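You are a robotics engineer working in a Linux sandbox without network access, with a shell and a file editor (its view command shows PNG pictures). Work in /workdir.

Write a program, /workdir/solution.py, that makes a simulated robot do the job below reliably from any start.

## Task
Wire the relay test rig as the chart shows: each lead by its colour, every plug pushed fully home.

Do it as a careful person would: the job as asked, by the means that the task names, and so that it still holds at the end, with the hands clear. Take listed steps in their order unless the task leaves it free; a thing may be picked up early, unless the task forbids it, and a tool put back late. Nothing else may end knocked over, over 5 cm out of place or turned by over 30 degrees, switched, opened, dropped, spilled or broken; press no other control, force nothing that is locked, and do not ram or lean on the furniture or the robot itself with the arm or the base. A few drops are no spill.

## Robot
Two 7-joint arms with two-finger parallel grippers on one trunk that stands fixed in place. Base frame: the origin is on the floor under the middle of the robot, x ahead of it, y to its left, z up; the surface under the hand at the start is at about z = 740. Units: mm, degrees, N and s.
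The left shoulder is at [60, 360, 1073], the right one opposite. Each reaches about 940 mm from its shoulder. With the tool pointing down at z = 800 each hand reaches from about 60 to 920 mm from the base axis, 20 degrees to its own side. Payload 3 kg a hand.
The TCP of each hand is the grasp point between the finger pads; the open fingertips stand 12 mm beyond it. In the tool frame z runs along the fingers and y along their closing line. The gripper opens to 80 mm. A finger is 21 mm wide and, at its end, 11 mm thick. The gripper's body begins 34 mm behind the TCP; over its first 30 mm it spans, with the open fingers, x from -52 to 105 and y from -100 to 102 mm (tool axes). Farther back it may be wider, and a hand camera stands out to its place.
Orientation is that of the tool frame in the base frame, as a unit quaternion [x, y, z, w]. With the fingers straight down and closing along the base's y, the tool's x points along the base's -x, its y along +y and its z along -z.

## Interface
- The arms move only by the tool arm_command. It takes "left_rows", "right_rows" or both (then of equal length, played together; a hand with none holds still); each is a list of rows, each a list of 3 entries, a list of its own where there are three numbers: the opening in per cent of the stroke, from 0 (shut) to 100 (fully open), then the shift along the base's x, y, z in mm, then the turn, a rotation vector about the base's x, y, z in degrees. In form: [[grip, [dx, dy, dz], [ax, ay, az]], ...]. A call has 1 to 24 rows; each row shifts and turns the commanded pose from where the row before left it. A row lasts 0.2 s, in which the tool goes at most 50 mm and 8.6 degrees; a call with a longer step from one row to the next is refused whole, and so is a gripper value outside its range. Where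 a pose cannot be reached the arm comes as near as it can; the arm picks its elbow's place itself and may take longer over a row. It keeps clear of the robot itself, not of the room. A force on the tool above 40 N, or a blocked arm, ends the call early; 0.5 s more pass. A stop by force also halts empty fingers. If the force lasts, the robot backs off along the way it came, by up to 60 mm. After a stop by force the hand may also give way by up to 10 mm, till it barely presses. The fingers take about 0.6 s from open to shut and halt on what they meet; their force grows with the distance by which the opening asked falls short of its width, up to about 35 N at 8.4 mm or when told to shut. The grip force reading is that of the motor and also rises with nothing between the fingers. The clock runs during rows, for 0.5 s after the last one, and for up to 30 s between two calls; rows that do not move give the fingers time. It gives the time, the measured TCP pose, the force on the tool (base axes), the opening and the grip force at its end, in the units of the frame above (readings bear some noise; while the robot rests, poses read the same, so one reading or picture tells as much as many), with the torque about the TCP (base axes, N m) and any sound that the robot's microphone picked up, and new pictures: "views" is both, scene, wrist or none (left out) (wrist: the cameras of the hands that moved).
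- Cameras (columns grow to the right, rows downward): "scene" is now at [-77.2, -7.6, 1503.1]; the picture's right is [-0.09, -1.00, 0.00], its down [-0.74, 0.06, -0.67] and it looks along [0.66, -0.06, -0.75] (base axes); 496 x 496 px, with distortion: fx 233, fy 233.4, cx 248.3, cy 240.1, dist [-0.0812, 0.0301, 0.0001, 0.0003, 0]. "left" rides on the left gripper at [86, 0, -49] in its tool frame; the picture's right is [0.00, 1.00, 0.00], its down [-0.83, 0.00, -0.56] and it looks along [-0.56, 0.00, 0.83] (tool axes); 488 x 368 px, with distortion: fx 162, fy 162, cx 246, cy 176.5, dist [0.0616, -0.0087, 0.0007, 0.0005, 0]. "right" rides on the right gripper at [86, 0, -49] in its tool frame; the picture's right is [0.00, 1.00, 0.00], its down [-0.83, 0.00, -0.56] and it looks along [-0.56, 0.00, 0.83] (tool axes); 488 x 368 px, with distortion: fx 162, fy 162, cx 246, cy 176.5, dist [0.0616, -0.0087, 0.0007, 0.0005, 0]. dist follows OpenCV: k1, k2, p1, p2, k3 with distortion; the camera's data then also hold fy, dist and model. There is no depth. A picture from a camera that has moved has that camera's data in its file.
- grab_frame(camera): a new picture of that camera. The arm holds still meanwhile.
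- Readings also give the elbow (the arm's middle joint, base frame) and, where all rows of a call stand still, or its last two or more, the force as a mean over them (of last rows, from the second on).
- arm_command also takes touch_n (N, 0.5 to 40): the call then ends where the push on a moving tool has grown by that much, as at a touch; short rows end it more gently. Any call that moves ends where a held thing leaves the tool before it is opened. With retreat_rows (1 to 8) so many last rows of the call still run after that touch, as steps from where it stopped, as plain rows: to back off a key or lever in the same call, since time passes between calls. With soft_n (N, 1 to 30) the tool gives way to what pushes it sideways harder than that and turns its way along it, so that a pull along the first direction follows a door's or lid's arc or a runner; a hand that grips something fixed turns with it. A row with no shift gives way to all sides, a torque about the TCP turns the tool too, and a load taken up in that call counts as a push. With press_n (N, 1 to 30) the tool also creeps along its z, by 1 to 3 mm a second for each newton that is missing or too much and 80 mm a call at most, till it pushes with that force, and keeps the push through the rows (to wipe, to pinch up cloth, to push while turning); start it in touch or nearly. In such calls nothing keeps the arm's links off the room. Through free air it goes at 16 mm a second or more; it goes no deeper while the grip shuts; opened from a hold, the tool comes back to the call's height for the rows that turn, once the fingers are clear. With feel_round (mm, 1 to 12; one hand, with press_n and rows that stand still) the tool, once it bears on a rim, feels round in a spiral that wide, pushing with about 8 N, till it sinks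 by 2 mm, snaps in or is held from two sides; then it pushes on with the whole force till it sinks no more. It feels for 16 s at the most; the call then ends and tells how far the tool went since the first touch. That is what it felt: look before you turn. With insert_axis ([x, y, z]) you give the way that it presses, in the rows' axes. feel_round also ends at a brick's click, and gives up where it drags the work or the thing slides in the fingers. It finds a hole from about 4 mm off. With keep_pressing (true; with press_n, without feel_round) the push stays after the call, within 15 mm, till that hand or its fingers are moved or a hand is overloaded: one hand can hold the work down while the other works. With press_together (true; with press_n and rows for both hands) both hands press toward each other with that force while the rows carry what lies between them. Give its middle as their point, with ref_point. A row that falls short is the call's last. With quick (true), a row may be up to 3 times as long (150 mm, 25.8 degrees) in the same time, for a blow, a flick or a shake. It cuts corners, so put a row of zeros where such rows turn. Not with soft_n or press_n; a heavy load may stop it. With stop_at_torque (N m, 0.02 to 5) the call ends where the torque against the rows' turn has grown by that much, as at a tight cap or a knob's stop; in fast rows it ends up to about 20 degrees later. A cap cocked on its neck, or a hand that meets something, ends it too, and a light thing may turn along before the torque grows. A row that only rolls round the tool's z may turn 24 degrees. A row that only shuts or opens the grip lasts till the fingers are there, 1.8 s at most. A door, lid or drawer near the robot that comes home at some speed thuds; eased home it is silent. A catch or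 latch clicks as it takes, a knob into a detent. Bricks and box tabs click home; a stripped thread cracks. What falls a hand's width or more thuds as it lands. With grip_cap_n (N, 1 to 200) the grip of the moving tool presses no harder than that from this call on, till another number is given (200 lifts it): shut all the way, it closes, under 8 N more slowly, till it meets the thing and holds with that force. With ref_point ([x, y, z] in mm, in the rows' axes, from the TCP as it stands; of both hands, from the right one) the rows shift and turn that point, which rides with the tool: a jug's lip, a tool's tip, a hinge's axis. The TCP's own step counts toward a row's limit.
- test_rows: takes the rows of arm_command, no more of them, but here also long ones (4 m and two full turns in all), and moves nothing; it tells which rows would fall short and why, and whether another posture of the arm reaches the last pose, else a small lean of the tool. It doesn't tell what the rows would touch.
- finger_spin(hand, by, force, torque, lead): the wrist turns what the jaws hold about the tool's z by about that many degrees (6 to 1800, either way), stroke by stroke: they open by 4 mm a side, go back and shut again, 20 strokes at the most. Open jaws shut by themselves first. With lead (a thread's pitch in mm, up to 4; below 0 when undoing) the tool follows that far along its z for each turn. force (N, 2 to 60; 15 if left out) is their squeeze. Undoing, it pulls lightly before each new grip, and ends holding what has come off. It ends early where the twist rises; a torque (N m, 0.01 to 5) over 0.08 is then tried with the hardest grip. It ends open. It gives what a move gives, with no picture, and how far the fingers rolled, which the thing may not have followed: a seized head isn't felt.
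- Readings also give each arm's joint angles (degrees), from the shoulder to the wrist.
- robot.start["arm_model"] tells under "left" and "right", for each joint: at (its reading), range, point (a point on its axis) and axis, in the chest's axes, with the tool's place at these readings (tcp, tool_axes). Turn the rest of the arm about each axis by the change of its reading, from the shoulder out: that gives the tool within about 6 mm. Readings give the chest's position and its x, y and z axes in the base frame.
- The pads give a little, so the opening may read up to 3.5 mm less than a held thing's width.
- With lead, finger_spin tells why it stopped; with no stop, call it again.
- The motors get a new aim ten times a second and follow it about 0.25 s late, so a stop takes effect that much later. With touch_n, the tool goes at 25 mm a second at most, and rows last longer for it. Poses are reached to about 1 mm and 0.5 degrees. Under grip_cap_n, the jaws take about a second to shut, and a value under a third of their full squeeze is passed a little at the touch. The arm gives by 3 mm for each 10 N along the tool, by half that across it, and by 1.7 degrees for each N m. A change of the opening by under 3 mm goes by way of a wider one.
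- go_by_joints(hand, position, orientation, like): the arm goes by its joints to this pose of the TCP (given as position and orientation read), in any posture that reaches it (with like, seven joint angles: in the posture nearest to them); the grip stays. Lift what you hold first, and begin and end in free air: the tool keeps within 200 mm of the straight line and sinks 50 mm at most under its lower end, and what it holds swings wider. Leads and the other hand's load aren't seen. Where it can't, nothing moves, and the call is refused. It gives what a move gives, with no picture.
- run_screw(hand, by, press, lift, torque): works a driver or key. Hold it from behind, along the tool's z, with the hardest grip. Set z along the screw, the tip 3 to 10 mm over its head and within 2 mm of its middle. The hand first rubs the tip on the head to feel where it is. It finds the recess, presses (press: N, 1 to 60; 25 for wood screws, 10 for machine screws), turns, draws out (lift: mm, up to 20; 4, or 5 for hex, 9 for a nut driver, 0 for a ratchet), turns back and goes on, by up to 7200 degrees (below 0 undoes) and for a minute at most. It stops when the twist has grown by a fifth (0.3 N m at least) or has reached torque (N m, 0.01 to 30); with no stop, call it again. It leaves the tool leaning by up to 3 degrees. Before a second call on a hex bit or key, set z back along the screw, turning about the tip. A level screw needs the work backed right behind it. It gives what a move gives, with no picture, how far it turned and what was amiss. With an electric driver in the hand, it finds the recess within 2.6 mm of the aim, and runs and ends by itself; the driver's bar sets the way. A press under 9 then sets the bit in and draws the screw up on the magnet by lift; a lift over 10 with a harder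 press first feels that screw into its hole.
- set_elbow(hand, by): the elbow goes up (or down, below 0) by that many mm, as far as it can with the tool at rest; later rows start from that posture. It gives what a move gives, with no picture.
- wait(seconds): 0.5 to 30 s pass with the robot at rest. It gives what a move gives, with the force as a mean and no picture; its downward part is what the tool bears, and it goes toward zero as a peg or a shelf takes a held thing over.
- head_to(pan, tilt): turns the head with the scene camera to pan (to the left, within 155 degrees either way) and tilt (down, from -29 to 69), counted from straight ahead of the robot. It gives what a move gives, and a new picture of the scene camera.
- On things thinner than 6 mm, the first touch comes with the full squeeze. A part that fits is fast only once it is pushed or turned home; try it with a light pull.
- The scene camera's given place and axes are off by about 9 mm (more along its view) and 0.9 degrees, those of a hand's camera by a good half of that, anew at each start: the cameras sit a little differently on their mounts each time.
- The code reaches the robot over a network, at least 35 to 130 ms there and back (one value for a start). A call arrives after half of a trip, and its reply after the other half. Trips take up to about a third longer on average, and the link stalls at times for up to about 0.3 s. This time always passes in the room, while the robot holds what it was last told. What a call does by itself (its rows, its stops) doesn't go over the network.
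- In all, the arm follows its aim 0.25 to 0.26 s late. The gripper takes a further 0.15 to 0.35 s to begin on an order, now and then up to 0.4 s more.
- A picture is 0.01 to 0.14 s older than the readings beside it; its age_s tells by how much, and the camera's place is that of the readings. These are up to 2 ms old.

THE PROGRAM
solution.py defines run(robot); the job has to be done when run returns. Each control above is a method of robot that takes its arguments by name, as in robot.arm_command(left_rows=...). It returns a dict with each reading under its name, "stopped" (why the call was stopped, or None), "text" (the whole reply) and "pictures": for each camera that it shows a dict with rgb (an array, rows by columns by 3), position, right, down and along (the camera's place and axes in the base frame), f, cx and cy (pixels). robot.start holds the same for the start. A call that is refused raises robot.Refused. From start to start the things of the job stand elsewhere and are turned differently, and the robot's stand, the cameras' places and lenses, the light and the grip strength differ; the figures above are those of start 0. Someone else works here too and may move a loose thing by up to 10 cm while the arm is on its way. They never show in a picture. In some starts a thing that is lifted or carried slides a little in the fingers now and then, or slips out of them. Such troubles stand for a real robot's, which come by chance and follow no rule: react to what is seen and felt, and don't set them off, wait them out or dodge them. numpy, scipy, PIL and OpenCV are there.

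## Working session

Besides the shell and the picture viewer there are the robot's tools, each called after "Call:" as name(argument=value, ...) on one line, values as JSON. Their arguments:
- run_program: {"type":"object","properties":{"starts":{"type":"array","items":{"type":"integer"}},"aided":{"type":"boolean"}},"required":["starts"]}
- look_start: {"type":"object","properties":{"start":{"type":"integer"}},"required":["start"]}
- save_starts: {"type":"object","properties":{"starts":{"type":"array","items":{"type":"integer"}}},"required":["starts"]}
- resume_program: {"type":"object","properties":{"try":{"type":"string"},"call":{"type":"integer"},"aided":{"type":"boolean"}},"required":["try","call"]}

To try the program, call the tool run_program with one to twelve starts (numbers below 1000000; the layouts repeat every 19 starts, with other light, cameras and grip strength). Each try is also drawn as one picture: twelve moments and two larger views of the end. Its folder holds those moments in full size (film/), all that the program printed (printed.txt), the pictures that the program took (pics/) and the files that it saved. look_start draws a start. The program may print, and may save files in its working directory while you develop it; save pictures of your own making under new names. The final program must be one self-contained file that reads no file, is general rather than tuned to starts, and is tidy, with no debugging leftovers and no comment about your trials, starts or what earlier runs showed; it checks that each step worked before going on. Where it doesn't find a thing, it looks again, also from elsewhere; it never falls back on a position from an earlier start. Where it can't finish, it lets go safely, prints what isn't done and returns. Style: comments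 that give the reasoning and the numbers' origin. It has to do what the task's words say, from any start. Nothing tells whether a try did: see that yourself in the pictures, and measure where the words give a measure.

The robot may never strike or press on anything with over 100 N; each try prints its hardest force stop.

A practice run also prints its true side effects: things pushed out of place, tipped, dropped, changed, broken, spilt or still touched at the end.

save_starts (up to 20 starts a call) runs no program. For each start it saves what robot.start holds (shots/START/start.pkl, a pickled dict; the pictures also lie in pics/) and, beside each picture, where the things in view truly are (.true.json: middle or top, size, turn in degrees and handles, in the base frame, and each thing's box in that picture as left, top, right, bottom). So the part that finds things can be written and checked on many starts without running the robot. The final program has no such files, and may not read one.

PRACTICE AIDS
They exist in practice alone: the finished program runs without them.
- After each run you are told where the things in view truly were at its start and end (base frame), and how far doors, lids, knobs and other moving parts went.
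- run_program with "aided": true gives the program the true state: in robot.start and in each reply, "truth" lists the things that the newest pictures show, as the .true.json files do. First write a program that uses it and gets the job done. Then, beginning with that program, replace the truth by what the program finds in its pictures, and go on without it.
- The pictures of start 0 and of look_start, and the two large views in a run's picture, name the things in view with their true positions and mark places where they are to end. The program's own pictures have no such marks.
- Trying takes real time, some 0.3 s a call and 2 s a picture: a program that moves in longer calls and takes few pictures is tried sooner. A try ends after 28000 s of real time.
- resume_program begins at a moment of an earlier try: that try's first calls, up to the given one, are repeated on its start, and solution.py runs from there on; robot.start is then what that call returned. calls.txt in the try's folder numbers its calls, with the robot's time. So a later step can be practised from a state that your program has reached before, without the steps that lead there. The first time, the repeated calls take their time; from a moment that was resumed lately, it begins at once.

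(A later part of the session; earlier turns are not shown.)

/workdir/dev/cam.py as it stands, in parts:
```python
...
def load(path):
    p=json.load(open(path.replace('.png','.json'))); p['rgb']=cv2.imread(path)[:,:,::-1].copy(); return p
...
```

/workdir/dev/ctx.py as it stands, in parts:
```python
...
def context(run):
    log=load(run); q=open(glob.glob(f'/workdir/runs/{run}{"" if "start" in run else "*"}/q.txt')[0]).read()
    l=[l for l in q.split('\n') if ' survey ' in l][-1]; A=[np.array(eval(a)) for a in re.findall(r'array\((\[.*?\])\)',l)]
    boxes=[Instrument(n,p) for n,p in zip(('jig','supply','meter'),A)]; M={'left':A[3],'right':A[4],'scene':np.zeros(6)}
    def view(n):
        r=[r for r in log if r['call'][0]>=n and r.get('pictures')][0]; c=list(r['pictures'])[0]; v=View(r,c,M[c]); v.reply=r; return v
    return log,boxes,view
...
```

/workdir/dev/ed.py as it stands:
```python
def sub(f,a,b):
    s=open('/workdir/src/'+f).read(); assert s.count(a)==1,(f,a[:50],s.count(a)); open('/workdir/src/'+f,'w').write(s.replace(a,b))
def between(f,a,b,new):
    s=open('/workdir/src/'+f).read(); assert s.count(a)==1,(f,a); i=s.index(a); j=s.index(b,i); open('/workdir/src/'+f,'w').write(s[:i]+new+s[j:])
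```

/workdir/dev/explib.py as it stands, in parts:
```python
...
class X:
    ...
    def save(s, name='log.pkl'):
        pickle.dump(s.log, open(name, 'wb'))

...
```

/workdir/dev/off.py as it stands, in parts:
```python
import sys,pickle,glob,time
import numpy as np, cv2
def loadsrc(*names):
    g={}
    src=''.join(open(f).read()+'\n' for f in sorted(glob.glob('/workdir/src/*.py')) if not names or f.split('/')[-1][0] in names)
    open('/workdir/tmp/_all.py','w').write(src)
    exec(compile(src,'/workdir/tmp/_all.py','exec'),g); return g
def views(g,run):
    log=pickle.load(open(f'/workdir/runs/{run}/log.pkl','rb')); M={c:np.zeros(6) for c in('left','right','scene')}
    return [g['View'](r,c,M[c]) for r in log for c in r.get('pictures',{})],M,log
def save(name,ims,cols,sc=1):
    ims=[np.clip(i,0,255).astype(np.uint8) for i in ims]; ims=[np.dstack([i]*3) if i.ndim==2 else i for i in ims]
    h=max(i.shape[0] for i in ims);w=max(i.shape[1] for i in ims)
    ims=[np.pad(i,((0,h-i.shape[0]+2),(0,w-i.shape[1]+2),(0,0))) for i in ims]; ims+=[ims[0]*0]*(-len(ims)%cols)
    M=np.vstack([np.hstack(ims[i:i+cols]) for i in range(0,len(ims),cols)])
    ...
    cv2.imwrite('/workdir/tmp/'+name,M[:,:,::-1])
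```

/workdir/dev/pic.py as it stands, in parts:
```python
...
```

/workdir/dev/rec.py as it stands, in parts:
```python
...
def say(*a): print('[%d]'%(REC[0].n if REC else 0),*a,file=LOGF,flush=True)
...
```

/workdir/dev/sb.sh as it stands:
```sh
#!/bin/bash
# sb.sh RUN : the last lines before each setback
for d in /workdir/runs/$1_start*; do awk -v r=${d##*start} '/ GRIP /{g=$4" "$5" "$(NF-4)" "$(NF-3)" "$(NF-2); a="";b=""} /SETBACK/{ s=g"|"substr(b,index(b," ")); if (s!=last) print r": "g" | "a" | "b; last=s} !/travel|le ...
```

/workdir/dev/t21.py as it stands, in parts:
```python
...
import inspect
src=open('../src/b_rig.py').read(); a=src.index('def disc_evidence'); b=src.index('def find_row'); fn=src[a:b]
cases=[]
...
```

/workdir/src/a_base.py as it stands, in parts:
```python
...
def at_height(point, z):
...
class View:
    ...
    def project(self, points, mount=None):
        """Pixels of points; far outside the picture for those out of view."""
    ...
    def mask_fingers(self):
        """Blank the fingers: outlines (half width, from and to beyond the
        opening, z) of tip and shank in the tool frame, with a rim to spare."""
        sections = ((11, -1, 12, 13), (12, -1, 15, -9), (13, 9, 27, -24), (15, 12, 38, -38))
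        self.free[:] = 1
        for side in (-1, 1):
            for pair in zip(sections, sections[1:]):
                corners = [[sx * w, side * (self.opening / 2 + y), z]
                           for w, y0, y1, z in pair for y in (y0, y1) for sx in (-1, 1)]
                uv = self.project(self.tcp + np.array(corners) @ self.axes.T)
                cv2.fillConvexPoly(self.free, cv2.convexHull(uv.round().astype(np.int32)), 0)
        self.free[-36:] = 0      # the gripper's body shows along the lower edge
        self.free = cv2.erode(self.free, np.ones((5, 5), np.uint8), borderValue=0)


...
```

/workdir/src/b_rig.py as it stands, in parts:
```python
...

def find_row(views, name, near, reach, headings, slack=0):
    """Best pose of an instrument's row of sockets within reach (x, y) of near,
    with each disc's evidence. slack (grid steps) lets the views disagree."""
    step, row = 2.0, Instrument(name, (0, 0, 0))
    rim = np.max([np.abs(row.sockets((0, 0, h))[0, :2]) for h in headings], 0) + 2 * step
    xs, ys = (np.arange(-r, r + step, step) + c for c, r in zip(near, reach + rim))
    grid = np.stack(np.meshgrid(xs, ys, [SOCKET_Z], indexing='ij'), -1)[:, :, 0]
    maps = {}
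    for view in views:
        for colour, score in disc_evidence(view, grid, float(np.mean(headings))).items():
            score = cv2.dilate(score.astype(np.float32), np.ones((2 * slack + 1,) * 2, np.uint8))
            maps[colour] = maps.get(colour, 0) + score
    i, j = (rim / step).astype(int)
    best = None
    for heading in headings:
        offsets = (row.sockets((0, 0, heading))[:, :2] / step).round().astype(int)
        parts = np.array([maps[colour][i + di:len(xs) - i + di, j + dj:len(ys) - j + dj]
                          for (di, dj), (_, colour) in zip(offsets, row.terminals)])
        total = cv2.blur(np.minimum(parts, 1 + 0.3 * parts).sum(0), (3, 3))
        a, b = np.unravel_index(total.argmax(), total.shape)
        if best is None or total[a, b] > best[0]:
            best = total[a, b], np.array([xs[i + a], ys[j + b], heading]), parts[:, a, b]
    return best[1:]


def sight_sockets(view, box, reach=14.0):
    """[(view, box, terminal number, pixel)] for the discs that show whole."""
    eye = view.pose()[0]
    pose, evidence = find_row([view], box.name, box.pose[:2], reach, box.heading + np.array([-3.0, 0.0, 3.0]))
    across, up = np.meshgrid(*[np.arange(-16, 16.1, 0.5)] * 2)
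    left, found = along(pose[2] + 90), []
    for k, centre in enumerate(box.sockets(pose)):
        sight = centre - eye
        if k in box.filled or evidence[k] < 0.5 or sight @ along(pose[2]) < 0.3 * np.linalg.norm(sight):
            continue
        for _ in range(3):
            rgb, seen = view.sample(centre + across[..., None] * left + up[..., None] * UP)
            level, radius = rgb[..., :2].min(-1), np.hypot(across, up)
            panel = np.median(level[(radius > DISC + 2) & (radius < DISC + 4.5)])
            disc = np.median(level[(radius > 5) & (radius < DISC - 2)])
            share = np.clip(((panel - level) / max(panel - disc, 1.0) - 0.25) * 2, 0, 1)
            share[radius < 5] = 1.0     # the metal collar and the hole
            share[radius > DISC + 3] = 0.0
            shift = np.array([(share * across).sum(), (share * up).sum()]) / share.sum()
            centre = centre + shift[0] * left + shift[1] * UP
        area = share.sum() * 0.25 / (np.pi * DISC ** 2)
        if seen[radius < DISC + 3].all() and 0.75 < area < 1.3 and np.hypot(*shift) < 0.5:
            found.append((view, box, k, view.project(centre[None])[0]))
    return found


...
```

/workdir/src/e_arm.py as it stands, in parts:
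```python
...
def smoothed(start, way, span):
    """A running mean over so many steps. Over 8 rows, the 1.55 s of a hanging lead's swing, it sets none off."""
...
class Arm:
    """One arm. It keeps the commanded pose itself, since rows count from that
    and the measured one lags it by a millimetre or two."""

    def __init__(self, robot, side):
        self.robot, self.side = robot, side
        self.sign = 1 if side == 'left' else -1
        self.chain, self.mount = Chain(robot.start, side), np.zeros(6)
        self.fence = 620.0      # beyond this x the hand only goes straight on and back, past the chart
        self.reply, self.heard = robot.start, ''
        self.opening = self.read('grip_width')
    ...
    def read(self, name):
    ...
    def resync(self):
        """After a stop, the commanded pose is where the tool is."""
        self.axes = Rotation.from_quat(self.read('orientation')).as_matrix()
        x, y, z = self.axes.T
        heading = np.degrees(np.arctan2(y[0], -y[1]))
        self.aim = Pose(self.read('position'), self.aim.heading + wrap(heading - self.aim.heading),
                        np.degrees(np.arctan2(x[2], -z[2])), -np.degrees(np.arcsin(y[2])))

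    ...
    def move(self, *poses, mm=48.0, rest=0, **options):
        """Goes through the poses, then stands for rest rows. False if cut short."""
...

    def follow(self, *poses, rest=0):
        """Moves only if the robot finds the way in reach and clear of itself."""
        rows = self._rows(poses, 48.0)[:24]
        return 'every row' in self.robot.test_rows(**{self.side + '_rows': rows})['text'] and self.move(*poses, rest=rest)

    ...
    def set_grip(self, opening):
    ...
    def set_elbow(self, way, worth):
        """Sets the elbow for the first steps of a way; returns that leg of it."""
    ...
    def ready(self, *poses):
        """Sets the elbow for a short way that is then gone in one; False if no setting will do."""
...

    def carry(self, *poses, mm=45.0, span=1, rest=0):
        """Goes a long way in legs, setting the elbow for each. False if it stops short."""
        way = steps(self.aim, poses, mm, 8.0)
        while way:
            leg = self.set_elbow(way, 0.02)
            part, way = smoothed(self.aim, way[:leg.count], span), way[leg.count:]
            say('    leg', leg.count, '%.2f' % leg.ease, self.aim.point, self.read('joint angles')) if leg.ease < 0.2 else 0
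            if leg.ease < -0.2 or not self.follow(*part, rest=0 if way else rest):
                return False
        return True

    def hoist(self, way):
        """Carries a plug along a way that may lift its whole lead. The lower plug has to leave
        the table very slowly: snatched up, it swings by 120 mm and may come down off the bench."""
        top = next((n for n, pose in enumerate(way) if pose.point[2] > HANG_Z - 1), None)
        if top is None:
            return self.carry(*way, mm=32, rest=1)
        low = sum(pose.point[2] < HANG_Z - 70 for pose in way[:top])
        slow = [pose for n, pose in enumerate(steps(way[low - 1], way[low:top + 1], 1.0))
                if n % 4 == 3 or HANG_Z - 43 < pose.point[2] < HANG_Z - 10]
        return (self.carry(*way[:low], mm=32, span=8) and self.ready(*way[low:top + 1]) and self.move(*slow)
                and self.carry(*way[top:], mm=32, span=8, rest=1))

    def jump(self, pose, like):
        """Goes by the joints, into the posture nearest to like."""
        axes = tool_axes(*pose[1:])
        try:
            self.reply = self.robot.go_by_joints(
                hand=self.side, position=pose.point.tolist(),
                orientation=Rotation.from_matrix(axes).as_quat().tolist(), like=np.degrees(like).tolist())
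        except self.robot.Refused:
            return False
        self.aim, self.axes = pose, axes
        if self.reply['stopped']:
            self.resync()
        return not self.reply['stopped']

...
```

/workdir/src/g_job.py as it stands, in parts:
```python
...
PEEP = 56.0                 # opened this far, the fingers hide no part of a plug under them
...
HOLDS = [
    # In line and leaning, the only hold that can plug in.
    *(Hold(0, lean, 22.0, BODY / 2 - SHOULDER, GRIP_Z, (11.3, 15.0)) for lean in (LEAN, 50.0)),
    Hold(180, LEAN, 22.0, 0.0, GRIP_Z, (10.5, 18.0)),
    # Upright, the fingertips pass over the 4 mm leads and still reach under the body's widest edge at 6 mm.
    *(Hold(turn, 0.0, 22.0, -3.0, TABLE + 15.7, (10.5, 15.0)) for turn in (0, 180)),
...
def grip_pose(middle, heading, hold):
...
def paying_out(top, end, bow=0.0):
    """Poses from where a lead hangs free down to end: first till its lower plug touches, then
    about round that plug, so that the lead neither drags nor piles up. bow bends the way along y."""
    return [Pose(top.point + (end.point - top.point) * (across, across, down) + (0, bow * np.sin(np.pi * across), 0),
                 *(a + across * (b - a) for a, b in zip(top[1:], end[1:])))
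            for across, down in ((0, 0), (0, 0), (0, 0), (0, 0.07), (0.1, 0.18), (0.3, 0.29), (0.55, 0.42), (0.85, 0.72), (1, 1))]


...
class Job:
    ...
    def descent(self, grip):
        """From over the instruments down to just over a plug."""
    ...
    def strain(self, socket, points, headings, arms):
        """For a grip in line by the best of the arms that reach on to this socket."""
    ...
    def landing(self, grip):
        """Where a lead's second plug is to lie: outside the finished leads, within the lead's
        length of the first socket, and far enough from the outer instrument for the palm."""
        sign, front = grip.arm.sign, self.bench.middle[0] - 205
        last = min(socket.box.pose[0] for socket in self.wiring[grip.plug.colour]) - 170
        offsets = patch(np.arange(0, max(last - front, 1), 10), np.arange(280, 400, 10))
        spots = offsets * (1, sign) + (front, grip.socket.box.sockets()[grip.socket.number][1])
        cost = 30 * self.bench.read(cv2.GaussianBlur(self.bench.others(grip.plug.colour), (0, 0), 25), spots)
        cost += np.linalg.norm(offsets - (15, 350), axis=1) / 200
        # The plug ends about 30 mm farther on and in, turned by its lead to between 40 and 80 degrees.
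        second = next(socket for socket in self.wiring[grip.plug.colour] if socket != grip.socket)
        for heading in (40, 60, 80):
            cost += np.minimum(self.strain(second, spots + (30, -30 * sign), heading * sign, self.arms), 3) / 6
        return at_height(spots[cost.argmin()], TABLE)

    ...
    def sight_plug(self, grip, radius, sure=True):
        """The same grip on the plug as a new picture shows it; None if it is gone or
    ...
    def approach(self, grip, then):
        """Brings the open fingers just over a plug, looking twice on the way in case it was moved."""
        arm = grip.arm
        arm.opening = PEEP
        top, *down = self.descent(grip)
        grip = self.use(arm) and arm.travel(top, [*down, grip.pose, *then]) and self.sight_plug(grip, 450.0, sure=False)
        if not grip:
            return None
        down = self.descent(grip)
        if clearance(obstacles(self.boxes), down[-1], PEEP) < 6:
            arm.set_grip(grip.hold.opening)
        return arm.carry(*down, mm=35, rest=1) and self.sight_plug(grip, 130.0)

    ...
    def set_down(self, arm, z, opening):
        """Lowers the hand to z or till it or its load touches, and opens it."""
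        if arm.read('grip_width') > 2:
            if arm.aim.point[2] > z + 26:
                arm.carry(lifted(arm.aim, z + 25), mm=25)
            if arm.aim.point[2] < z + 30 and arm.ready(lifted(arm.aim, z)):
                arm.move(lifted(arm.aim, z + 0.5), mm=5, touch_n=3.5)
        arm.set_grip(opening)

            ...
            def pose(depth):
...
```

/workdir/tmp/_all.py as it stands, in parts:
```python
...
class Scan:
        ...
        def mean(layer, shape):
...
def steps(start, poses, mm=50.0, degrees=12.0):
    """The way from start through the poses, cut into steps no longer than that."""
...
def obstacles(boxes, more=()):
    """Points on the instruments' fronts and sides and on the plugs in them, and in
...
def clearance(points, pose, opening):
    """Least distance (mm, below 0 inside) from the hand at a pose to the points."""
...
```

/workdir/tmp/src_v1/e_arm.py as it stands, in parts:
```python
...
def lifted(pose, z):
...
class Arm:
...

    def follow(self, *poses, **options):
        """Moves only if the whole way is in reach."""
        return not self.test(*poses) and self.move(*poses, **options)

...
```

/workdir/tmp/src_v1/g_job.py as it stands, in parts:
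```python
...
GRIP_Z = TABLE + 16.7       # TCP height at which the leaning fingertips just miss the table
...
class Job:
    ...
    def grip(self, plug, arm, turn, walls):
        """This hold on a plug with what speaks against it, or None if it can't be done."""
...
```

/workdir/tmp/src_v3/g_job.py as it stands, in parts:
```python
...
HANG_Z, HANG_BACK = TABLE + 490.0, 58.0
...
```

View /workdir/tmp/a.png

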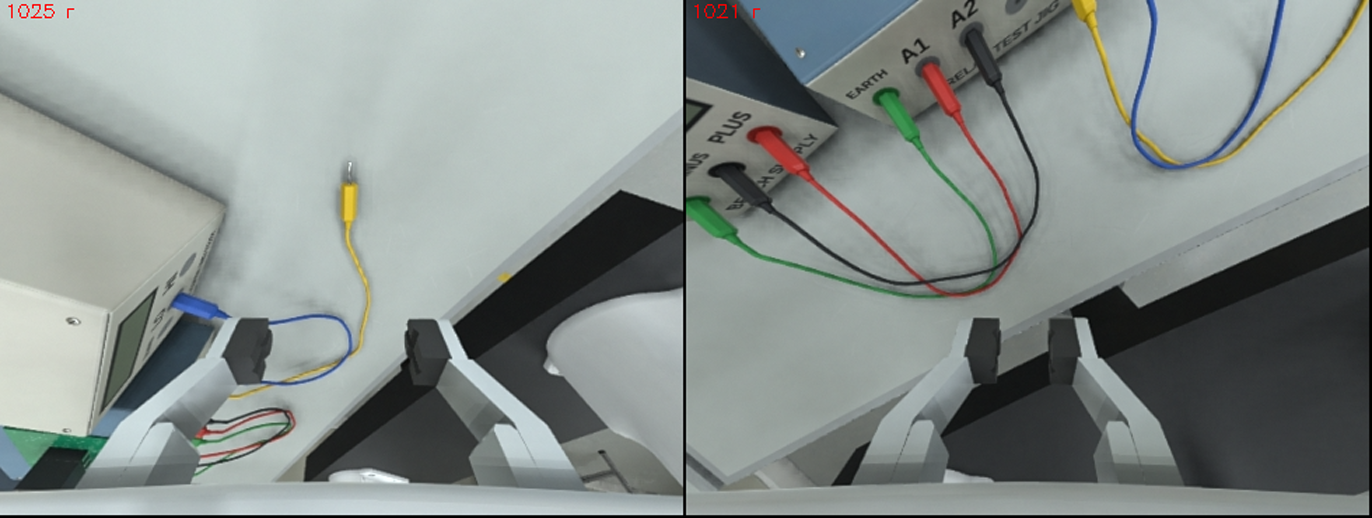

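```bash
cd /workdir/dev; python3 - <<'EOF'
import pickle,numpy as np
from scipy.spatial.transform import Rotation as R
np.set_printoptions(precision=1,suppress=True,linewidth=200)
L=pickle.load(open('/workdir/runs/032_start201/log.pkl','rb'))
prev=None; acc=np.zeros(3); S={}
for r in L:
    n,name,k=r['call']
    for side in ('right',):
        p=np.array(r[side+'_position']); o=R.from_quat(r[side+'_orientation'])
        if prev is not None and (side+'_rows' in k or k.get('hand')==side):
            if name=='arm_command':
                d=np.sum([x[1] for x in k[side+'_rows']],0); t=R.identity()
                for x in k[side+'_rows']: t=R.from_rotvec(x[2],degrees=True)*t
            elif name=='go_by_joints': d=np.array(k['position'])-prev[0]; t=R.from_quat(k['orientation'])*prev[1].inv(); acc[:]=0
            else: d=np.zeros(3); t=R.identity()
            e=p-prev[0]-d; eo=(o*(t*prev[1]).inv()).as_rotvec(degrees=True)
            if not r['stopped'] and 'press_n' not in k:
                acc+=e; S.setdefault(name,[]).append(np.r_[e,eo])
                if 990<n<1026 and np.abs(e).max()>0: print(n,name[:7],k.get('by',''),e,acc,eo)
            else: acc[:]=0
        prev=p,o
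for k,v in S.items(): print(k,len(v),np.mean(v,0),np.std(v,0))
EOF
```

```text
1007 arm_com  [ 0.2 -0.2 -1.2] [ 4.5 -0.7 -2.4] [-0.3 -0.2  0. ]
1008 arm_com  [0.  0.1 0. ] [ 4.5 -0.6 -2.4] [0. 0. 0.]
1010 arm_com  [ 0.1 -1.8  0.8] [ 4.6 -2.4 -1.6] [ 0.4  0.  -0.1]
1011 arm_com  [0.1 0.  0. ] [ 4.7 -2.4 -1.6] [0. 0. 0.]
1013 arm_com  [-1.9  1.  -0.3] [ 2.8 -1.4 -1.9] [-0.2  0.  -0.2]
1014 arm_com  [0.  0.  0.1] [ 2.8 -1.4 -1.8] [-0.   0.   0.1]
1015 set_elb -163.3470458277468 [0.2 0.  0.3] [ 3.  -1.4 -1.5] [ 0.1 -0.1  0. ]
1017 arm_com  [ 1.5  0.4 -1.5] [ 4.5 -1.  -3. ] [0.1 0.2 0.3]
1018 arm_com  [ 0.  -0.2  0.1] [ 4.5 -1.2 -2.9] [ 0. -0.  0.]
1020 arm_com  [-1.3  1.2  0.2] [ 3.2 -0.  -2.7] [-0.1  0.2  0. ]
1021 arm_com  [ 0.2 -0.5  0. ] [ 3.4 -0.5 -2.7] [ 0.  -0.  -0.1]
1022 set_elb 19.95335757820294 [ 0.   0.1 -0.2] [ 3.4 -0.4 -2.9] [0. 0. 0.]
1024 arm_com  [ 2.8 -0.5  0.5] [ 6.2 -0.9 -2.4] [-0.2 -0.2 -0.1]
1025 arm_com  [0.  0.1 0. ] [ 6.2 -0.8 -2.4] [0. 0. 0.]
arm_command 390 [ 0.1  0.  -0.   0.   0.   0. ] [0.9 0.8 0.7 0.1 0.1 0.1]
go_by_joints 3 [-0.2 -0.1  0.1  0.1 -0.  -0.1] [0.2 0.1 0.2 0.1 0.1 0.2]
set_elbow 53 [ 0.1  0.   0.1  0.  -0.   0. ] [0.3 0.5 0.3 0.1 0.1 0.1]
```

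```bash
cd /workdir; dev/q 032_start217 742 800 'hidden|ranked|resight|^\S+ +\[' 190; echo; dev/q 032_start217 941 1030 'hidden|resight|^\S+ +\[|travel|leg|jump' 210 | head -24
```

```text
[742] way plug yellow right [ -1.2 -0.6 -10. ] (([ 452.2, -386.4, 835. ]), -7.5, 44.0)
[742] way plug yellow right [ -1. -1.1 -10. ] None
[742] 1140 GRIP plug yellow [ 426.9 -540. 746. ] -60 right 0 44 meter 2
[742] travel -0.0 [ 421. -529.6 890. ] -84.2
[750] sighted [(([ 426.6, -540.7, 746. ]), -60, 1.2)] 0.7
[753] sighted [(([ 426.2, -540.5, 746. ]), -60, 1.2)] 0.9
[753] way plug yellow right [ -0.4 -1.3 -0.4 -10. ] (([ 452.2, -386.4, 835. ]), -7.5, 44.0)
[760] down [1. 0.8 0.6] [-0.2 -0.4 0.6]
[761] shut 13.0 28.2 [ 0.1 -0.5 0. ] [0.9 0.8 0.6]
[783] leg 1 0.1 [ 418.6 -466.1 890. ] [-106.5 26.3 102. 159.2 -88.4 67.6 -34.2]
[785] leg 1 0.0 [ 417.9 -445. 890. ] [-104.5 26.4 103.5 159.9 -87.3 68. -33.4]
[788] ! set_elbow ['right hand out of reach, approached as far as the arm can: row 1']
[788] leg 1 0.0 [ 417.1 -423.8 890. ] [-103.9 24.7 106.9 160.8 -85.5 67.1 -33.1]
[791] ! set_elbow ['right hand out of reach, approached as far as the arm can: row 1']
[791] leg 3 -0.0 [ 416.3 -402.7 890. ] [-102.9 23. 109.2 161.1 -84.2 65.4 -33. ]
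[793] leg 6 0.0 [ 415.5 -381.5 835. ] [-98.3 -11.3 107.8 160.2 -82.4 32.4 -25.3]
[796] leg 1 -0.0 [ 443. -385.2 835. ] [-115.7 -9.2 116.9 157.2 -153.6 23.7 -1.4]
[798] leg 1 -1.0 [ 447.6 -385.8 835. ] [-141.6 -5.7 140.3 157. -163.3 25.2 -2.7]
[798] carried False [-141.6 -5.7 140.3 157. -163.3 25.2 -2.7] 13.0
[798] way fetch yellow right [-10. -10. -10. -10. -10. -10. -10. -10. -10. -10.] None
[798] leg 1 -0.8 [ 447.6 -385.8 835. ] [-141.6 -5.7 140.3 157. -163.3 25.2 -2.7]
[799] heard thud
[799] SETBACK
[799] leg 2 0.1 [ 447.6 -385.8 835. ] [-141.5 -5.5 140.1 157. -164.2 25.1 -2.4]

[941] seat green supply 0 -1.0
[941] IN True ('true', [530.0, 166.0, 792.0], ([ 61.1, 0.6, -97.2]), 90)
[941] ranked [('yel', -404, 'r', 0, 44, 'p', 1.9, 1.9), ('yel', -404, 'r', 0, 50, 'p', 2.1, 2.1), ('yel', -404, 'r', 0, 44, 'f', 2.7, 2.7), ('yel', -404, 'r', 0, 50, 'f', 2.8, 2.8), ('red', 304, 'l', 0, 0, 's',
[941] way plug yellow right [-5.5 -5.5 -5.5 -5.5] None
[941] way plug yellow right [-10. -10. -10. -10.] None
[941] way fetch yellow right [-5.5 -5.5 -5.5 -5.5 -5.5 -5.5 -5.5 -5.5 -5.5 -5.5] None
[941] way fetch yellow right [-10. -10. -10. -10. -10. -10. -10. -10. -10. -10.] None
[941] way stow red left [10.] (([887.8, 420.2, 770.7]), 35, 44.0)
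[941] 1411 GRIP stow red [476.2 304. 746. ] 167 left 0 0 jig 1
[946] sighted [(([479.6, 303.9, 746. ]), 167, 1.1)] 2.3
[949] sighted [(([480.5, 304.1, 746. ]), 167, 1.2)] 3.4
[949] SETBACK
[971] ranked [('yel', -404, 'r', 0, 44, 'p', 2.0, 2.0), ('yel', -404, 'r', 0, 50, 'p', 2.1, 2.1), ('yel', -404, 'r', -70, 50, 'f', 2.4, 2.4), ('yel', -404, 'r', 0, 44, 'f', 2.7, 2.7), ('yel', -404, 'r', 0, 50, 
[971] way plug yellow right [-10. -10. -10. -10.] None
[971] way plug yellow right [-10. -10. -10. -10.] None
[971] way fetch yellow right [-10. 5.4] (([ 424.9, -465.3, 756.7]), 85.0, 50.0)
[971] 1465 GRIP fetch yellow [ 457.7 -403.6 746. ] -1 right -70 50 meter 2
[982] sighted [(([ 457.2, -403.6, 746. ]), -1, 1.2)] 2.4
[986] sighted [(([ 457.5, -403.5, 746. ]), -1, 1.2)] None
[986] SETBACK
[1012] ranked [('yel', -403, 'r', 0, 44, 'p', 2.2, 2.2), ('yel', -403, 'r', 0, 50, 'p', 2.4, 2.4), ('yel', -403, 'r', 0, 44, 'f', 3.0, 3.0), ('yel', -403, 'r', 0, 50, 'f', 3.1, 3.1), ('red', 307, 'l', 180, 0, '
[1012] way plug yellow right [-10. -10. -10. -10.] None
[1012] way plug yellow right [-10. -10. -10. -10.] None
[1012] way fetch yellow right [-10. -10. -10. -10. -10. -10. -10. -10. -10. -10.] None
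```

```bash
cd /workdir/dev; cat > lands.py <<'EOF'
# where second plugs end against where they touched down
import pickle,numpy as np,re,sys,glob
from scipy.spatial.transform import Rotation as R
np.set_printoptions(precision=0,suppress=True,linewidth=200)
out=[]
for d in sorted(glob.glob(f'/workdir/runs/{sys.argv[1]}_start*')):
    G=[]
    for l in open(d+'/q.txt'):
        m=re.match(r'\[(\d+)\] \d+ GRIP (\w+) (\w+) \[([^\]]*)\] (-?\d+) (\w+) \S+ \S+ (\w+) (\d)',l)
        if m: G.append((int(m[1]),m[2],m[3],np.array(m[4].split(),float),int(m[5]),m[6],m[7]))
    L=pickle.load(open(d+'/log.pkl','rb')); T={}
    for a,b in zip(L,L[1:]):
        n,name,k=b['call']
        for s in ('left','right'):
            if s+'_rows' in k and a[s+'_position'][2]>1202>b[s+'_position'][2] and b[s+'_grip_width']<16:
                p=np.array(a[s+'_position']); o=R.from_quat(a[s+'_orientation'])
                for x in k[s+'_rows']:
                    p=p+x[1]; o=R.from_rotvec(x[2],degrees=True)*o
                    if p[2]<1202: break
                y=o.as_matrix()[:,1]; h=np.arctan2(y[0],-y[1]); T[n]=p[:2]-58*np.array([np.cos(h),np.sin(h)])
    for g,nx in zip(G,G[1:]):
        t=[T[n] for n in T if g[0]<n<nx[0]]
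        if g[1]=='plug' and t and nx[2]==g[2] and nx[6]!=g[6]:
            sg=1 if g[5]=='left' else -1
            print(d[-3:],g[2][:3],t[0],(nx[3][:2]-t[0])*(1,sg),nx[4]*sg,nx[1][0],end=' | '); out.append([*((nx[3][:2]-t[0])*(1,sg)),nx[4]*sg])
    print(); del L
print(np.median(out,0),np.std(out,0))
EOF
python3 lands.py 032 | sed -E 's/\. ?/ /g; s/ +/ /g'
```

```text
142 gre [363 376 ] [ 9 -54 ] 54 p | 142 bla [359 309 ] [49 -7 ] 48 p | 142 blu [ 371 -416 ] [33 18 ] 75 p | 142 red [367 350 ] [49 4 ] 53 f | 142 yel [ 367 -414 ] [ 4 -55 ] 31 p | 
200 bla [416 443 ] [ 7 -52 ] 65 p | 200 gre [413 506 ] [ 48 -42 ] 38 p | 200 yel [ 399 -313 ] [ 53 -40 ] 47 p | 200 blu [ 407 -357 ] [40 7 ] 75 p | 200 red [421 467 ] [63 -1 ] 74 f | 
201 gre [366 402 ] [ 37 -32 ] 50 p | 201 red [367 362 ] [25 33 ] 77 p | 201 bla [356 324 ] [29 24 ] 75 p | 201 blu [ 370 -423 ] [38 -7 ] 50 p | 201 yel [ 372 -392 ] [ 68 -15 ] 65 f | 
202 bla [386 372 ] [ 9 -57 ] 55 p | 202 gre [393 416 ] [ 55 -24 ] 44 p | 202 yel [ 392 -355 ] [17 40 ] 72 p | 202 red [396 399 ] [35 44 ] 78 p | 202 blu [ 394 -392 ] [ 59 -23 ] 57 p | 
206 yel [ 367 -407 ] [28 21 ] 68 p | 206 blu [ 370 -427 ] [ 45 -17 ] 38 p | 206 red [366 357 ] [33 19 ] 78 p | 206 bla [362 308 ] [31 32 ] 76 p | 206 gre [367 396 ] [ 49 -22 ] 54 p | 
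207 red [350 268 ] [ 6 -39 ] 60 p | 207 bla [351 227 ] [66 -0 ] 71 p | 207 yel [ 362 -505 ] [ 61 -25 ] 48 f | 207 gre [365 299 ] [65 2 ] 67 p | 207 blu [ 364 -582 ] [ 64 -50 ] 62 p | 
208 bla [386 358 ] [ 9 -44 ] 54 p | 208 blu [ 394 -412 ] [ 57 -52 ] 41 p | 208 yel [ 386 -373 ] [63 -0 ] 56 p | 208 red [391 396 ] [58 25 ] 59 p | 208 gre [389 428 ] [ 17 -62 ] 68 p | 
217 blu [ 363 -585 ] [ 41 -43 ] 84 f | 217 yel [ 367 -509 ] [ 55 -11 ] 41 f | 217 gre [360 309 ] [35 13 ] 82 p | 217 red [348 222 ] [42 20 ] 32 p | 217 bla [359 229 ] [55 -8 ] 76 f | 
[42 -9 60 ] [19 30 14 ]
```

```bash
cd /workdir/dev; cat stows.py | head -30; python3 stows.py 032 2>&1 | cut -c1-220 | tail -32; cd ..; dev/sb.sh 032 150 | grep -v '^217'
```

```text
# stows.py RUN : where stowed plugs ended, relative to the middle (y mirrored to the left side)
from ctx import *
for d in sorted(glob.glob(f'/workdir/runs/{sys.argv[1]}_start*')):
    run=d.split('/')[-1]; log,boxes,view=context(run); m=np.mean([b.pose[:2] for b in boxes],0); Q=open(d+'/q.txt').read().split('\n'); print(run,m.round())
    G=[n for n,l in enumerate(Q) if ' GRIP ' in l]+[len(Q)]
    for a,b in zip(G,G[1:]):
        txt='\n'.join(Q[a:b])
        if 'GRIP stow' not in Q[a] or 'carried True' not in txt: continue
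        w=Q[a].split(); col=w[4]; lean=w[-3]; s=1 if 'left' in w else -1
        e=re.search(r'way stow.*array\((\[.*?\])\), ([-\d.]+)',txt); end=np.array(eval(e[1]))[:2]-m
        n0=int(re.search(r'\[(\d+)\]   carried',txt)[1]); P=[]
        for r in log:
            if n0+3<r['call'][0]<n0+30 and r.get('pictures'):
                for t in r.get('truth',[]):
                    p=(t['centre'][:2]-m)*(1,s)
                    if t['name']==col+' banana plug' and t['centre'][2]<755 and all(np.linalg.norm(p-q[:2])>30 for q in P): P.append(np.r_[p,t['yaw']*s])
        print('  ',col[:3],lean.rjust(2),'end',(end*(1,s)).round(),float(e[2])*s,'->',*[p.round() for p in sorted(P,key=lambda p:-p[0])])
   yel  0 end [350. 500.] 35.0 -> [379. 519. 135.] [-84. 437.  44.]
   bla  0 end [350. 465.] 10.0 -> [ 381.  471. -143.] [-88. 402.   2.]
   blu  0 end [350. 465.] 10.0 -> [ 387.  469. -118.] [-82. 420. 178.]
032_start202 [575.  21.]
   red 44 end [330. 535.] 35.0 -> [350. 546.  30.] [-111.  487.  -69.]
   gre 44 end [340. 500.] 35.0 -> [359. 512.  32.] [-99. 440.  44.]
   blu 44 end [340. 535.] 35.0 -> [358. 547.  32.] [-99. 457. -82.]
   yel 44 end [350. 500.] 10.0 -> [371. 506. -71.] [-96. 435. -84.]
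032_start206 [530. -26.]
   gre 44 end [350. 535.] 35.0 -> [368. 548. -28.] [-92. 474. -84.]
   red 44 end [350. 500.] 35.0 -> [368. 515.  33.] [-89. 425. -76.]
   blu 44 end [350. 535.] 35.0 -> [369. 546.  -1.] [-89. 453. -82.]
   yel  0 end [350. 500.] 35.0 -> [379. 514. 137.] [-85. 439.   2.]
   bla 50 end [350. 465.] 10.0 -> [372. 472.  10.] [-96. 402. -76.]
032_start207 [ 540. -123.]
   blu 44 end [340. 535.] 35.0 -> [358. 548.  26.] [-99. 445. -73.]
   gre  0 end [350. 535.] 35.0 -> [380. 527. 120.] [-92. 522. -61.]
   yel 44 end [350. 500.] 35.0 -> [366. 515.  31.] [-90. 413. -60.]
   bla  0 end [350. 500.] 35.0 -> [370. 507. 134.] [-95. 448. 104.]
032_start208 [573.  23.]
   red 44 end [340. 535.] 10.0 -> [362. 539.  10.] [-107.  472.    5.]
   gre  0 end [340. 500.] 35.0 -> [371. 518. 133.] [-95. 453.  39.]
   yel 44 end [340. 535.] 10.0 -> [366. 542.   8.] [-104.  481.  -17.]
   blu 44 end [320. 500.] -15.0 -> [343. 495. -11.] [-116.  422.  -56.]
032_start217 [ 538. -115.]
   gre 44 end [350. 535.] 35.0 -> [369. 548.  33.] [-85. 453. -12.]
   yel 44 end [340. 535.] 35.0 -> [357. 550.  30.] [-100.  452.    7.]
   blu 44 end [340. 500.] 35.0 -> [359. 512.  31.] [-100.  434.   51.]
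   red 44 end [350. 500.] 10.0 -> [372. 501.  11.] [-95. 425. -64.]
   bla 44 end [350. 465.] 35.0 -> [366. 475. -41.] [-97. 438. -90.]
   red 44 end [350. 535.] 35.0 -> [373. 540. -42.] [ -71.  459. -116.]
   red  0 end [350. 500.] 10.0 -> [387. 485.  74.] [-79. 438. 120.]
142: plug yellow right 0 44 | [777] held 29.0 13.3 | [777] way fetch yellow right [6.] (([404.4, -94.7, 756.7]), -6.2e-15, 44.0)
201: plug red left 0 50 | [513] down [-1.2 0.2 -0.4] [0.2 0. 0.4] | [514] shut 11.3 43.4 [ 0. -1.1 1.1] [-1.2 0.2 -0.2]
201: plug black right 0 44 | [662] sighted [(([385.6, 346.5,]), 75, 1.1)] 1.4 | [666] sighted [(([386.3, 346.5,]), 77, 1.1)] None
201: fetch blue right -110 44 | [761] sighted [(([ 446.4, -484.1,]), 177, 1.2)] 1.5 | [764] sighted [] None
201: fetch yellow right 0 0 | [1025] sighted [(([ 438.4, -376.2,]), -65, 1.1)] 2.1 | [1028] ! arm_command stopped in row 5 (right hand): the force on 
208: fetch yellow right -70 44 | [175] way fetch yellow right [10.] (([385.8, -62.1, 756.7]), -35.0, 44.0) | [178] down [0.4 0. 8.6] [-0.6 -0.3 0.7]
208: plug green left 0 44 | [864] held 28.5 13.0 | [864] way fetch green left [7.2] (([439.3, 123.4, 756.7]), -8.5e-15, 44.0)
```

```bash
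cd /workdir/dev; cat multi.py | head -12; python3 multi.py 1.3 2 032_start142:777 032_start208:864; cat ctx.py | head -30
```

```text
# multi.py scale cols RUN:n ... -> tmp/a.png
import sys,subprocess
from PIL import Image
ims=[]
for a in sys.argv[3:]:
    run,n=a.split(':'); subprocess.run(['python3','pic.py',run,sys.argv[1],'1',n],capture_output=True); ims.append(Image.open('../tmp/a.png').copy())
c=int(sys.argv[2]); w,h=ims[0].size; out=Image.new('RGB',(w*c,h*-(-len(ims)//c)))
for k,im in enumerate(ims): out.paste(im,(k%c*w,k//c*h))
out.save('../tmp/a.png')
# offline context of a run: boxes and mounts from q.txt, views by my call number
from off import *
from pic import load
import re
g=loadsrc(); g['say']=print; g['TRUTH']=lambda *a:''; globals().update({k:v for k,v in g.items() if k!='run'})
np.set_printoptions(precision=2,suppress=True,linewidth=200,legacy='1.25')
def context(run):
    log=load(run); q=open(glob.glob(f'/workdir/runs/{run}{"" if "start" in run else "*"}/q.txt')[0]).read()
    l=[l for l in q.split('\n') if ' survey ' in l][-1]; A=[np.array(eval(a)) for a in re.findall(r'array\((\[.*?\])\)',l)]
    boxes=[Instrument(n,p) for n,p in zip(('jig','supply','meter'),A)]; M={'left':A[3],'right':A[4],'scene':np.zeros(6)}
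    def view(n):
        r=[r for r in log if r['call'][0]>=n and r.get('pictures')][0]; c=list(r['pictures'])[0]; v=View(r,c,M[c]); v.reply=r; return v
    return log,boxes,view
C={'green':(0,200,0),'black':(255,255,255),'red':(255,0,0),'yellow':(255,220,0),'blue':(60,90,255)}
def paint(sc,plugs=()):
    im=sum(sc.shares[c][...,None]*np.array(C[c]) for c in COLOURS)+(~sc.seen)[...,None]*50.
    im=np.ascontiguousarray(np.clip(im,0,255).astype(np.uint8))
    for p in plugs:
        q=(placed(np.array([[-17,-9],[-17,9],[17,9],[35,0],[17,-9.]]),p.middle,p.heading)-sc.low)[:,::-1]
        cv2.polylines(im,[(q*8).round().astype(np.int32)],True,(255,0,255),1,cv2.LINE_AA,3)
    return im[::-1,::-1]
```

View /workdir/tmp/a.png

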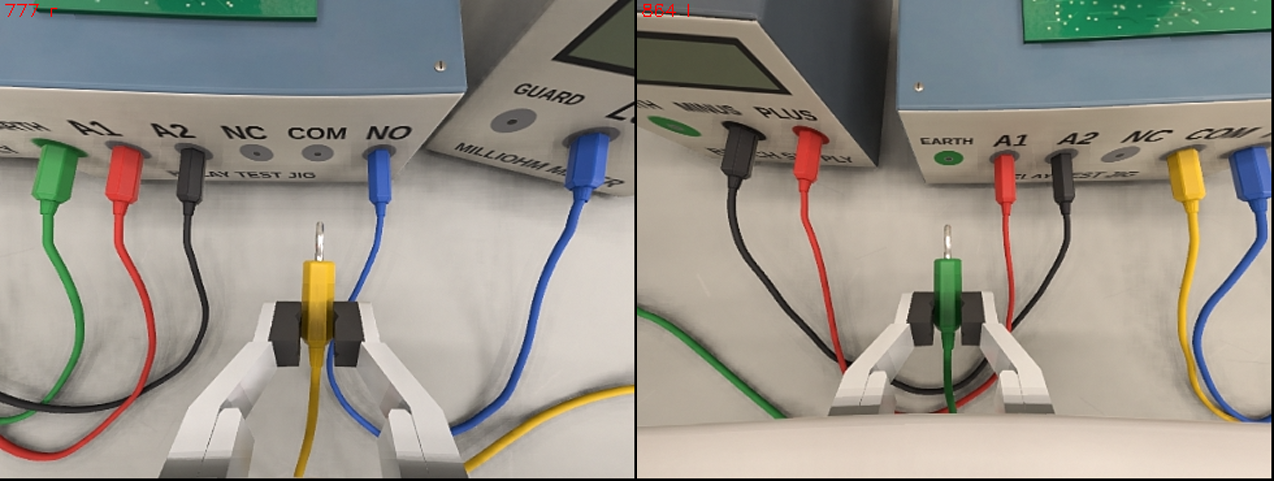

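```bash
cd /workdir/dev; cat > p1.py <<'EOF'
from ed import *
G='g_job.py'; A='e_arm.py'; B='b_rig.py'
sub(B,'''def find_row(views, name, near, reach, headings, slack=0):
    """Best pose of an instrument's row of sockets within reach (x, y) of near,
    with each disc's evidence. slack (grid steps) lets the views disagree."""''','''def find_row(views, name, near, reach, headings, slack=0, filled=()):
    """Best pose of an instrument's row of sockets within reach (x, y) of near, with each
    disc's evidence. slack (grid steps) lets the views disagree; filled sockets don't count."""''')
sub(B,'''        total = cv2.blur(np.minimum(parts''','''        parts[list(filled)] = 0
        total = cv2.blur(np.minimum(parts''')
sub(B,'''box.heading + np.array([-3.0, 0.0, 3.0]))''','''box.heading + np.array([0.0, -3.0, 3.0]), filled=box.filled)''')
sub(B,"if k in box.filled or evidence[k] < 0.5","if evidence[k] < 0.5")
sub('a_base.py','''        self.free[-36:] = 0      # the gripper's body shows along the lower edge
''','''        palm = self.project(self.tcp + self.axes @ (36, 0, -32))[1]      # its edge shows across the picture's foot
        self.free[int(np.clip(palm, 0, len(self.free) - 36)):] = 0
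''')
sub('a_base.py',"self.project(self.tcp + self.axes @ (36, 0, -32))[1]","self.project([self.tcp + self.axes @ (36, 0, -32)])[0, 1]")
EOF
python3 p1.py; rm p1.py; cat > t30.py <<'EOF'
from ctx import *
for run,n,filled in (('032_start142',777,[0,1,2,5]),('032_start208',864,[1,2,4,5])):
    log,boxes,view=context(run); v=view(n); b=boxes[0]; b.filled={k:'red' for k in filled}
    for f in ((),filled): print(find_row([v],'jig',b.pose[:2],14.0,b.heading+np.array([0,-3.,3.]),filled=f),b.pose)
    print([s[2] for s in sight_sockets(v,b)])
ims=[]
for run in sorted(glob.glob('/workdir/runs/032_start*')):
    log,boxes,view=context(run.split('/')[-1])
    for c in ('left','right'):
        n=[r['call'][0] for r in log if c in r.get('pictures',{})][2]; v=view(n)
        im=v.rgb.astype(np.uint8).copy(); e=cv2.morphologyEx(v.free,cv2.MORPH_GRADIENT,np.ones((2,2),np.uint8))>0; im[e]=(255,0,0); ims.append(im[-110:])
        print(int(v.project([v.tcp+v.axes@(36,0,-32)])[0,1]),end=' ')
    del log
save('a.png',ims,4,0.7)
EOF
python3 t30.py
```

```text
(array([517.77, -36.46,   4.6 ]), array([ 0.88,  0.  ,  0.  ,  1.  , -0.19,  0.  ], dtype=float32)) [519.  -34.5   4.6]
(array([519.77, -34.46,   4.6 ]), array([0., 0., 0., 1., 1., 0.], dtype=float32)) [519.  -34.5   4.6]
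[3, 4]
(array([556.5,  20.5,  -0.5]), array([ 1. ,  0. ,  0. ,  1. , -0.5,  0. ], dtype=float32)) [556.6  18.5  -0.5]
(array([556.5,  16.5,  -0.5]), array([1., 0., 0., 1., 0., 0.], dtype=float32)) [556.6  18.5  -0.5]
[0, 3]
325 321 298 299 282 299 285 319 358 302 292 277 278 300 296 297 
```

View /workdir/tmp/a.png

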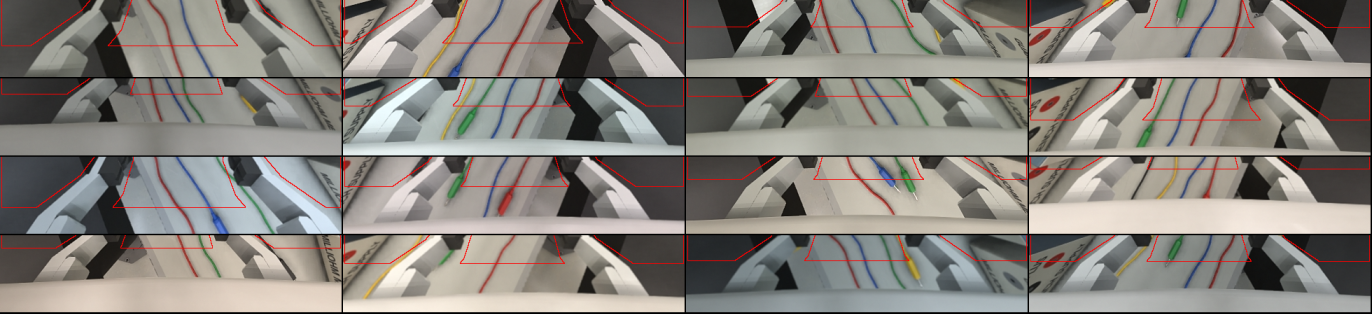

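```bash
cd /workdir/dev; cat > p1.py <<'EOF'
from ed import *
G='g_job.py'; A='e_arm.py'; B='b_rig.py'
sub('a_base.py',"(36, 0, -32)","(32, 0, -37)")
sub('a_base.py',"self.free[int(np.clip(palm, 0, len(self.free) - 36)):] = 0","self.free[max(int(palm), 0):] = 0")
# no drift of the aim
sub(A,'''    """One arm. It keeps the commanded pose itself, since rows count from that
    and the measured one lags it by a millimetre or two."""''','''    """One arm. It keeps the commanded pose itself, since rows count from that and the measured
    one lags it by a millimetre or two. Over long ways the two drift apart, so each begins afresh."""''')
sub(A,'''        """After a stop, the commanded pose is where the tool is."""''','''        """Takes the measured pose for the commanded one, as the robot does after a stop."""''')
between(A,'''    def carry(self''','''    def hoist(''','''    def carry(self, *poses, mm=45.0, span=1, rest=0, **options):
        """Goes a long way in legs, setting the elbow for each. False if it stops short."""
        way = steps(self.aim, poses, mm, 8.0)
        while way:
            self.resync()
            leg = self.set_elbow(way, 0.02)
            part, way = smoothed(self.aim, way[:leg.count], span), way[leg.count:]
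            say('    leg', leg.count, '%.2f' % leg.ease, self.aim.point, self.read('joint angles')) if leg.ease < 0.2 else 0
            if leg.ease < -0.2 or not self.follow(*part, rest=0 if way else rest, **options):
                return False
        return True

''')
sub(A,"def follow(self, *poses, rest=0):","def follow(self, *poses, **options):")
sub(A,"and self.move(*poses, rest=rest)","and self.move(*poses, **options)")
between(A,'''    def hoist(''','''    def jump(''','''    def hoist(self, way):
        """Carries a plug along a way that may lift its whole lead. The lower plug has to leave
        the table very slowly: snatched up, it swings by 120 mm and may come down off the bench.
        The hand halts before and after that plug touches down, since smoothing cuts corners."""
        high = [n for n, pose in enumerate(way) if pose.point[2] > HANG_Z - 1]
        if not high:
            return self.carry(*way, mm=32, rest=1)
        low, top, down = sum(pose.point[2] < HANG_Z - 70 for pose in way[:high[0]]), high[0], high[-1] + 1
        slow = [pose for n, pose in enumerate(steps(way[low - 1], way[low:top + 1], 1.0))
                if n % 4 == 3 or HANG_Z - 43 < pose.point[2] < HANG_Z - 10]
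        return (self.carry(*way[:low], mm=32, span=8) and self.ready(*way[low:top + 1]) and self.move(*slow)
                and all(self.carry(*part, mm=32, span=8, rest=1) for part in (way[top:down], way[down:down + 1], way[down + 1:])))

''')
sub(G,"((0, 0), (0, 0), (0, 0), (0, 0.07),","((0, 0), (0, 0.08),")
sub(G,'''        down = self.descent(grip)
        if clearance(obstacles(self.boxes), down[-1], PEEP) < 6:
            arm.set_grip(grip.hold.opening)
        return arm.carry(*down, mm=35, rest=1) and self.sight_plug(grip, 130.0)
''','''        down, walls = self.descent(grip), obstacles(self.boxes)
        if clearance(walls, down[-1], PEEP) < 6:
            arm.set_grip(grip.hold.opening)
        feeling = {'touch_n': 8.0} if clearance(walls, down[-1], arm.opening) < 12 else {}
        return arm.carry(*down, mm=35, rest=1, **feeling) and self.sight_plug(grip, 130.0)
''')
sub(G,'''            if arm.aim.point[2] > z + 26:
                arm.carry(lifted(arm.aim, z + 25), mm=25)
            if arm.aim.point[2] < z + 30 and arm.ready(lifted(arm.aim, z)):
                arm.move(lifted(arm.aim, z + 0.5), mm=5, touch_n=3.5)
''','''            if arm.aim.point[2] > z + 26:
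                arm.carry(lifted(arm.aim, z + 25), mm=25, **({'touch_n': 8.0} if feeling else {}))
            arm.ready(lifted(arm.aim, z))
            arm.move(lifted(arm.aim, z + 0.5), mm=5, touch_n=3.5)
''') if 0 else 0
sub(G,'''            if arm.aim.point[2] > z + 26:
                arm.carry(lifted(arm.aim, z + 25), mm=25)
            if arm.aim.point[2] < z + 30 and arm.ready(lifted(arm.aim, z)):
                arm.move(lifted(arm.aim, z + 0.5), mm=5, touch_n=3.5)
''','''            way = [lifted(arm.aim, z + 25)]
            if arm.aim.point[2] > z + 26 and arm.chain.room(steps(arm.aim, way)) > 5:
                arm.carry(*way, mm=25)
            arm.ready(lifted(arm.aim, z))
            arm.move(lifted(arm.aim, z + 0.5), mm=5, touch_n=3.5)
''')
between(G,'''        # The plug ends about 30 mm''','''        return at_height(spots[cost''','''        # The plug topples and ends about 40 mm farther on, turned by its lead to between 40 and 80 degrees.
        second = next(socket for socket in self.wiring[grip.plug.colour] if socket != grip.socket)
        ends, walls = np.c_[spots + (40, -10 * sign), np.full(len(spots), GRIP_Z)], obstacles(self.boxes)
        for heading in sign * np.array([40, 60, 80]):
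            room = np.array([clearance(walls, grip_pose(end, heading, HOLDS[0]), 22.0) for end in ends])
            cost += np.minimum(self.strain(second, ends, heading, self.arms), 3) / 6 + np.clip((25 - room) / 60, 0, 0.5)
        say('  landing', spots[cost.argmin()])
''')
sub(G,"self.bench.middle[0] - 205","self.bench.middle[0] - 215")
EOF
python3 p1.py; rm p1.py; sed -i 's/(36,0,-32)/(32,0,-37)/' t30.py; python3 t30.py | tail -1
```

```text
364 367 327 333 309 338 315 351 406 333 327 304 306 331 327 329 
```

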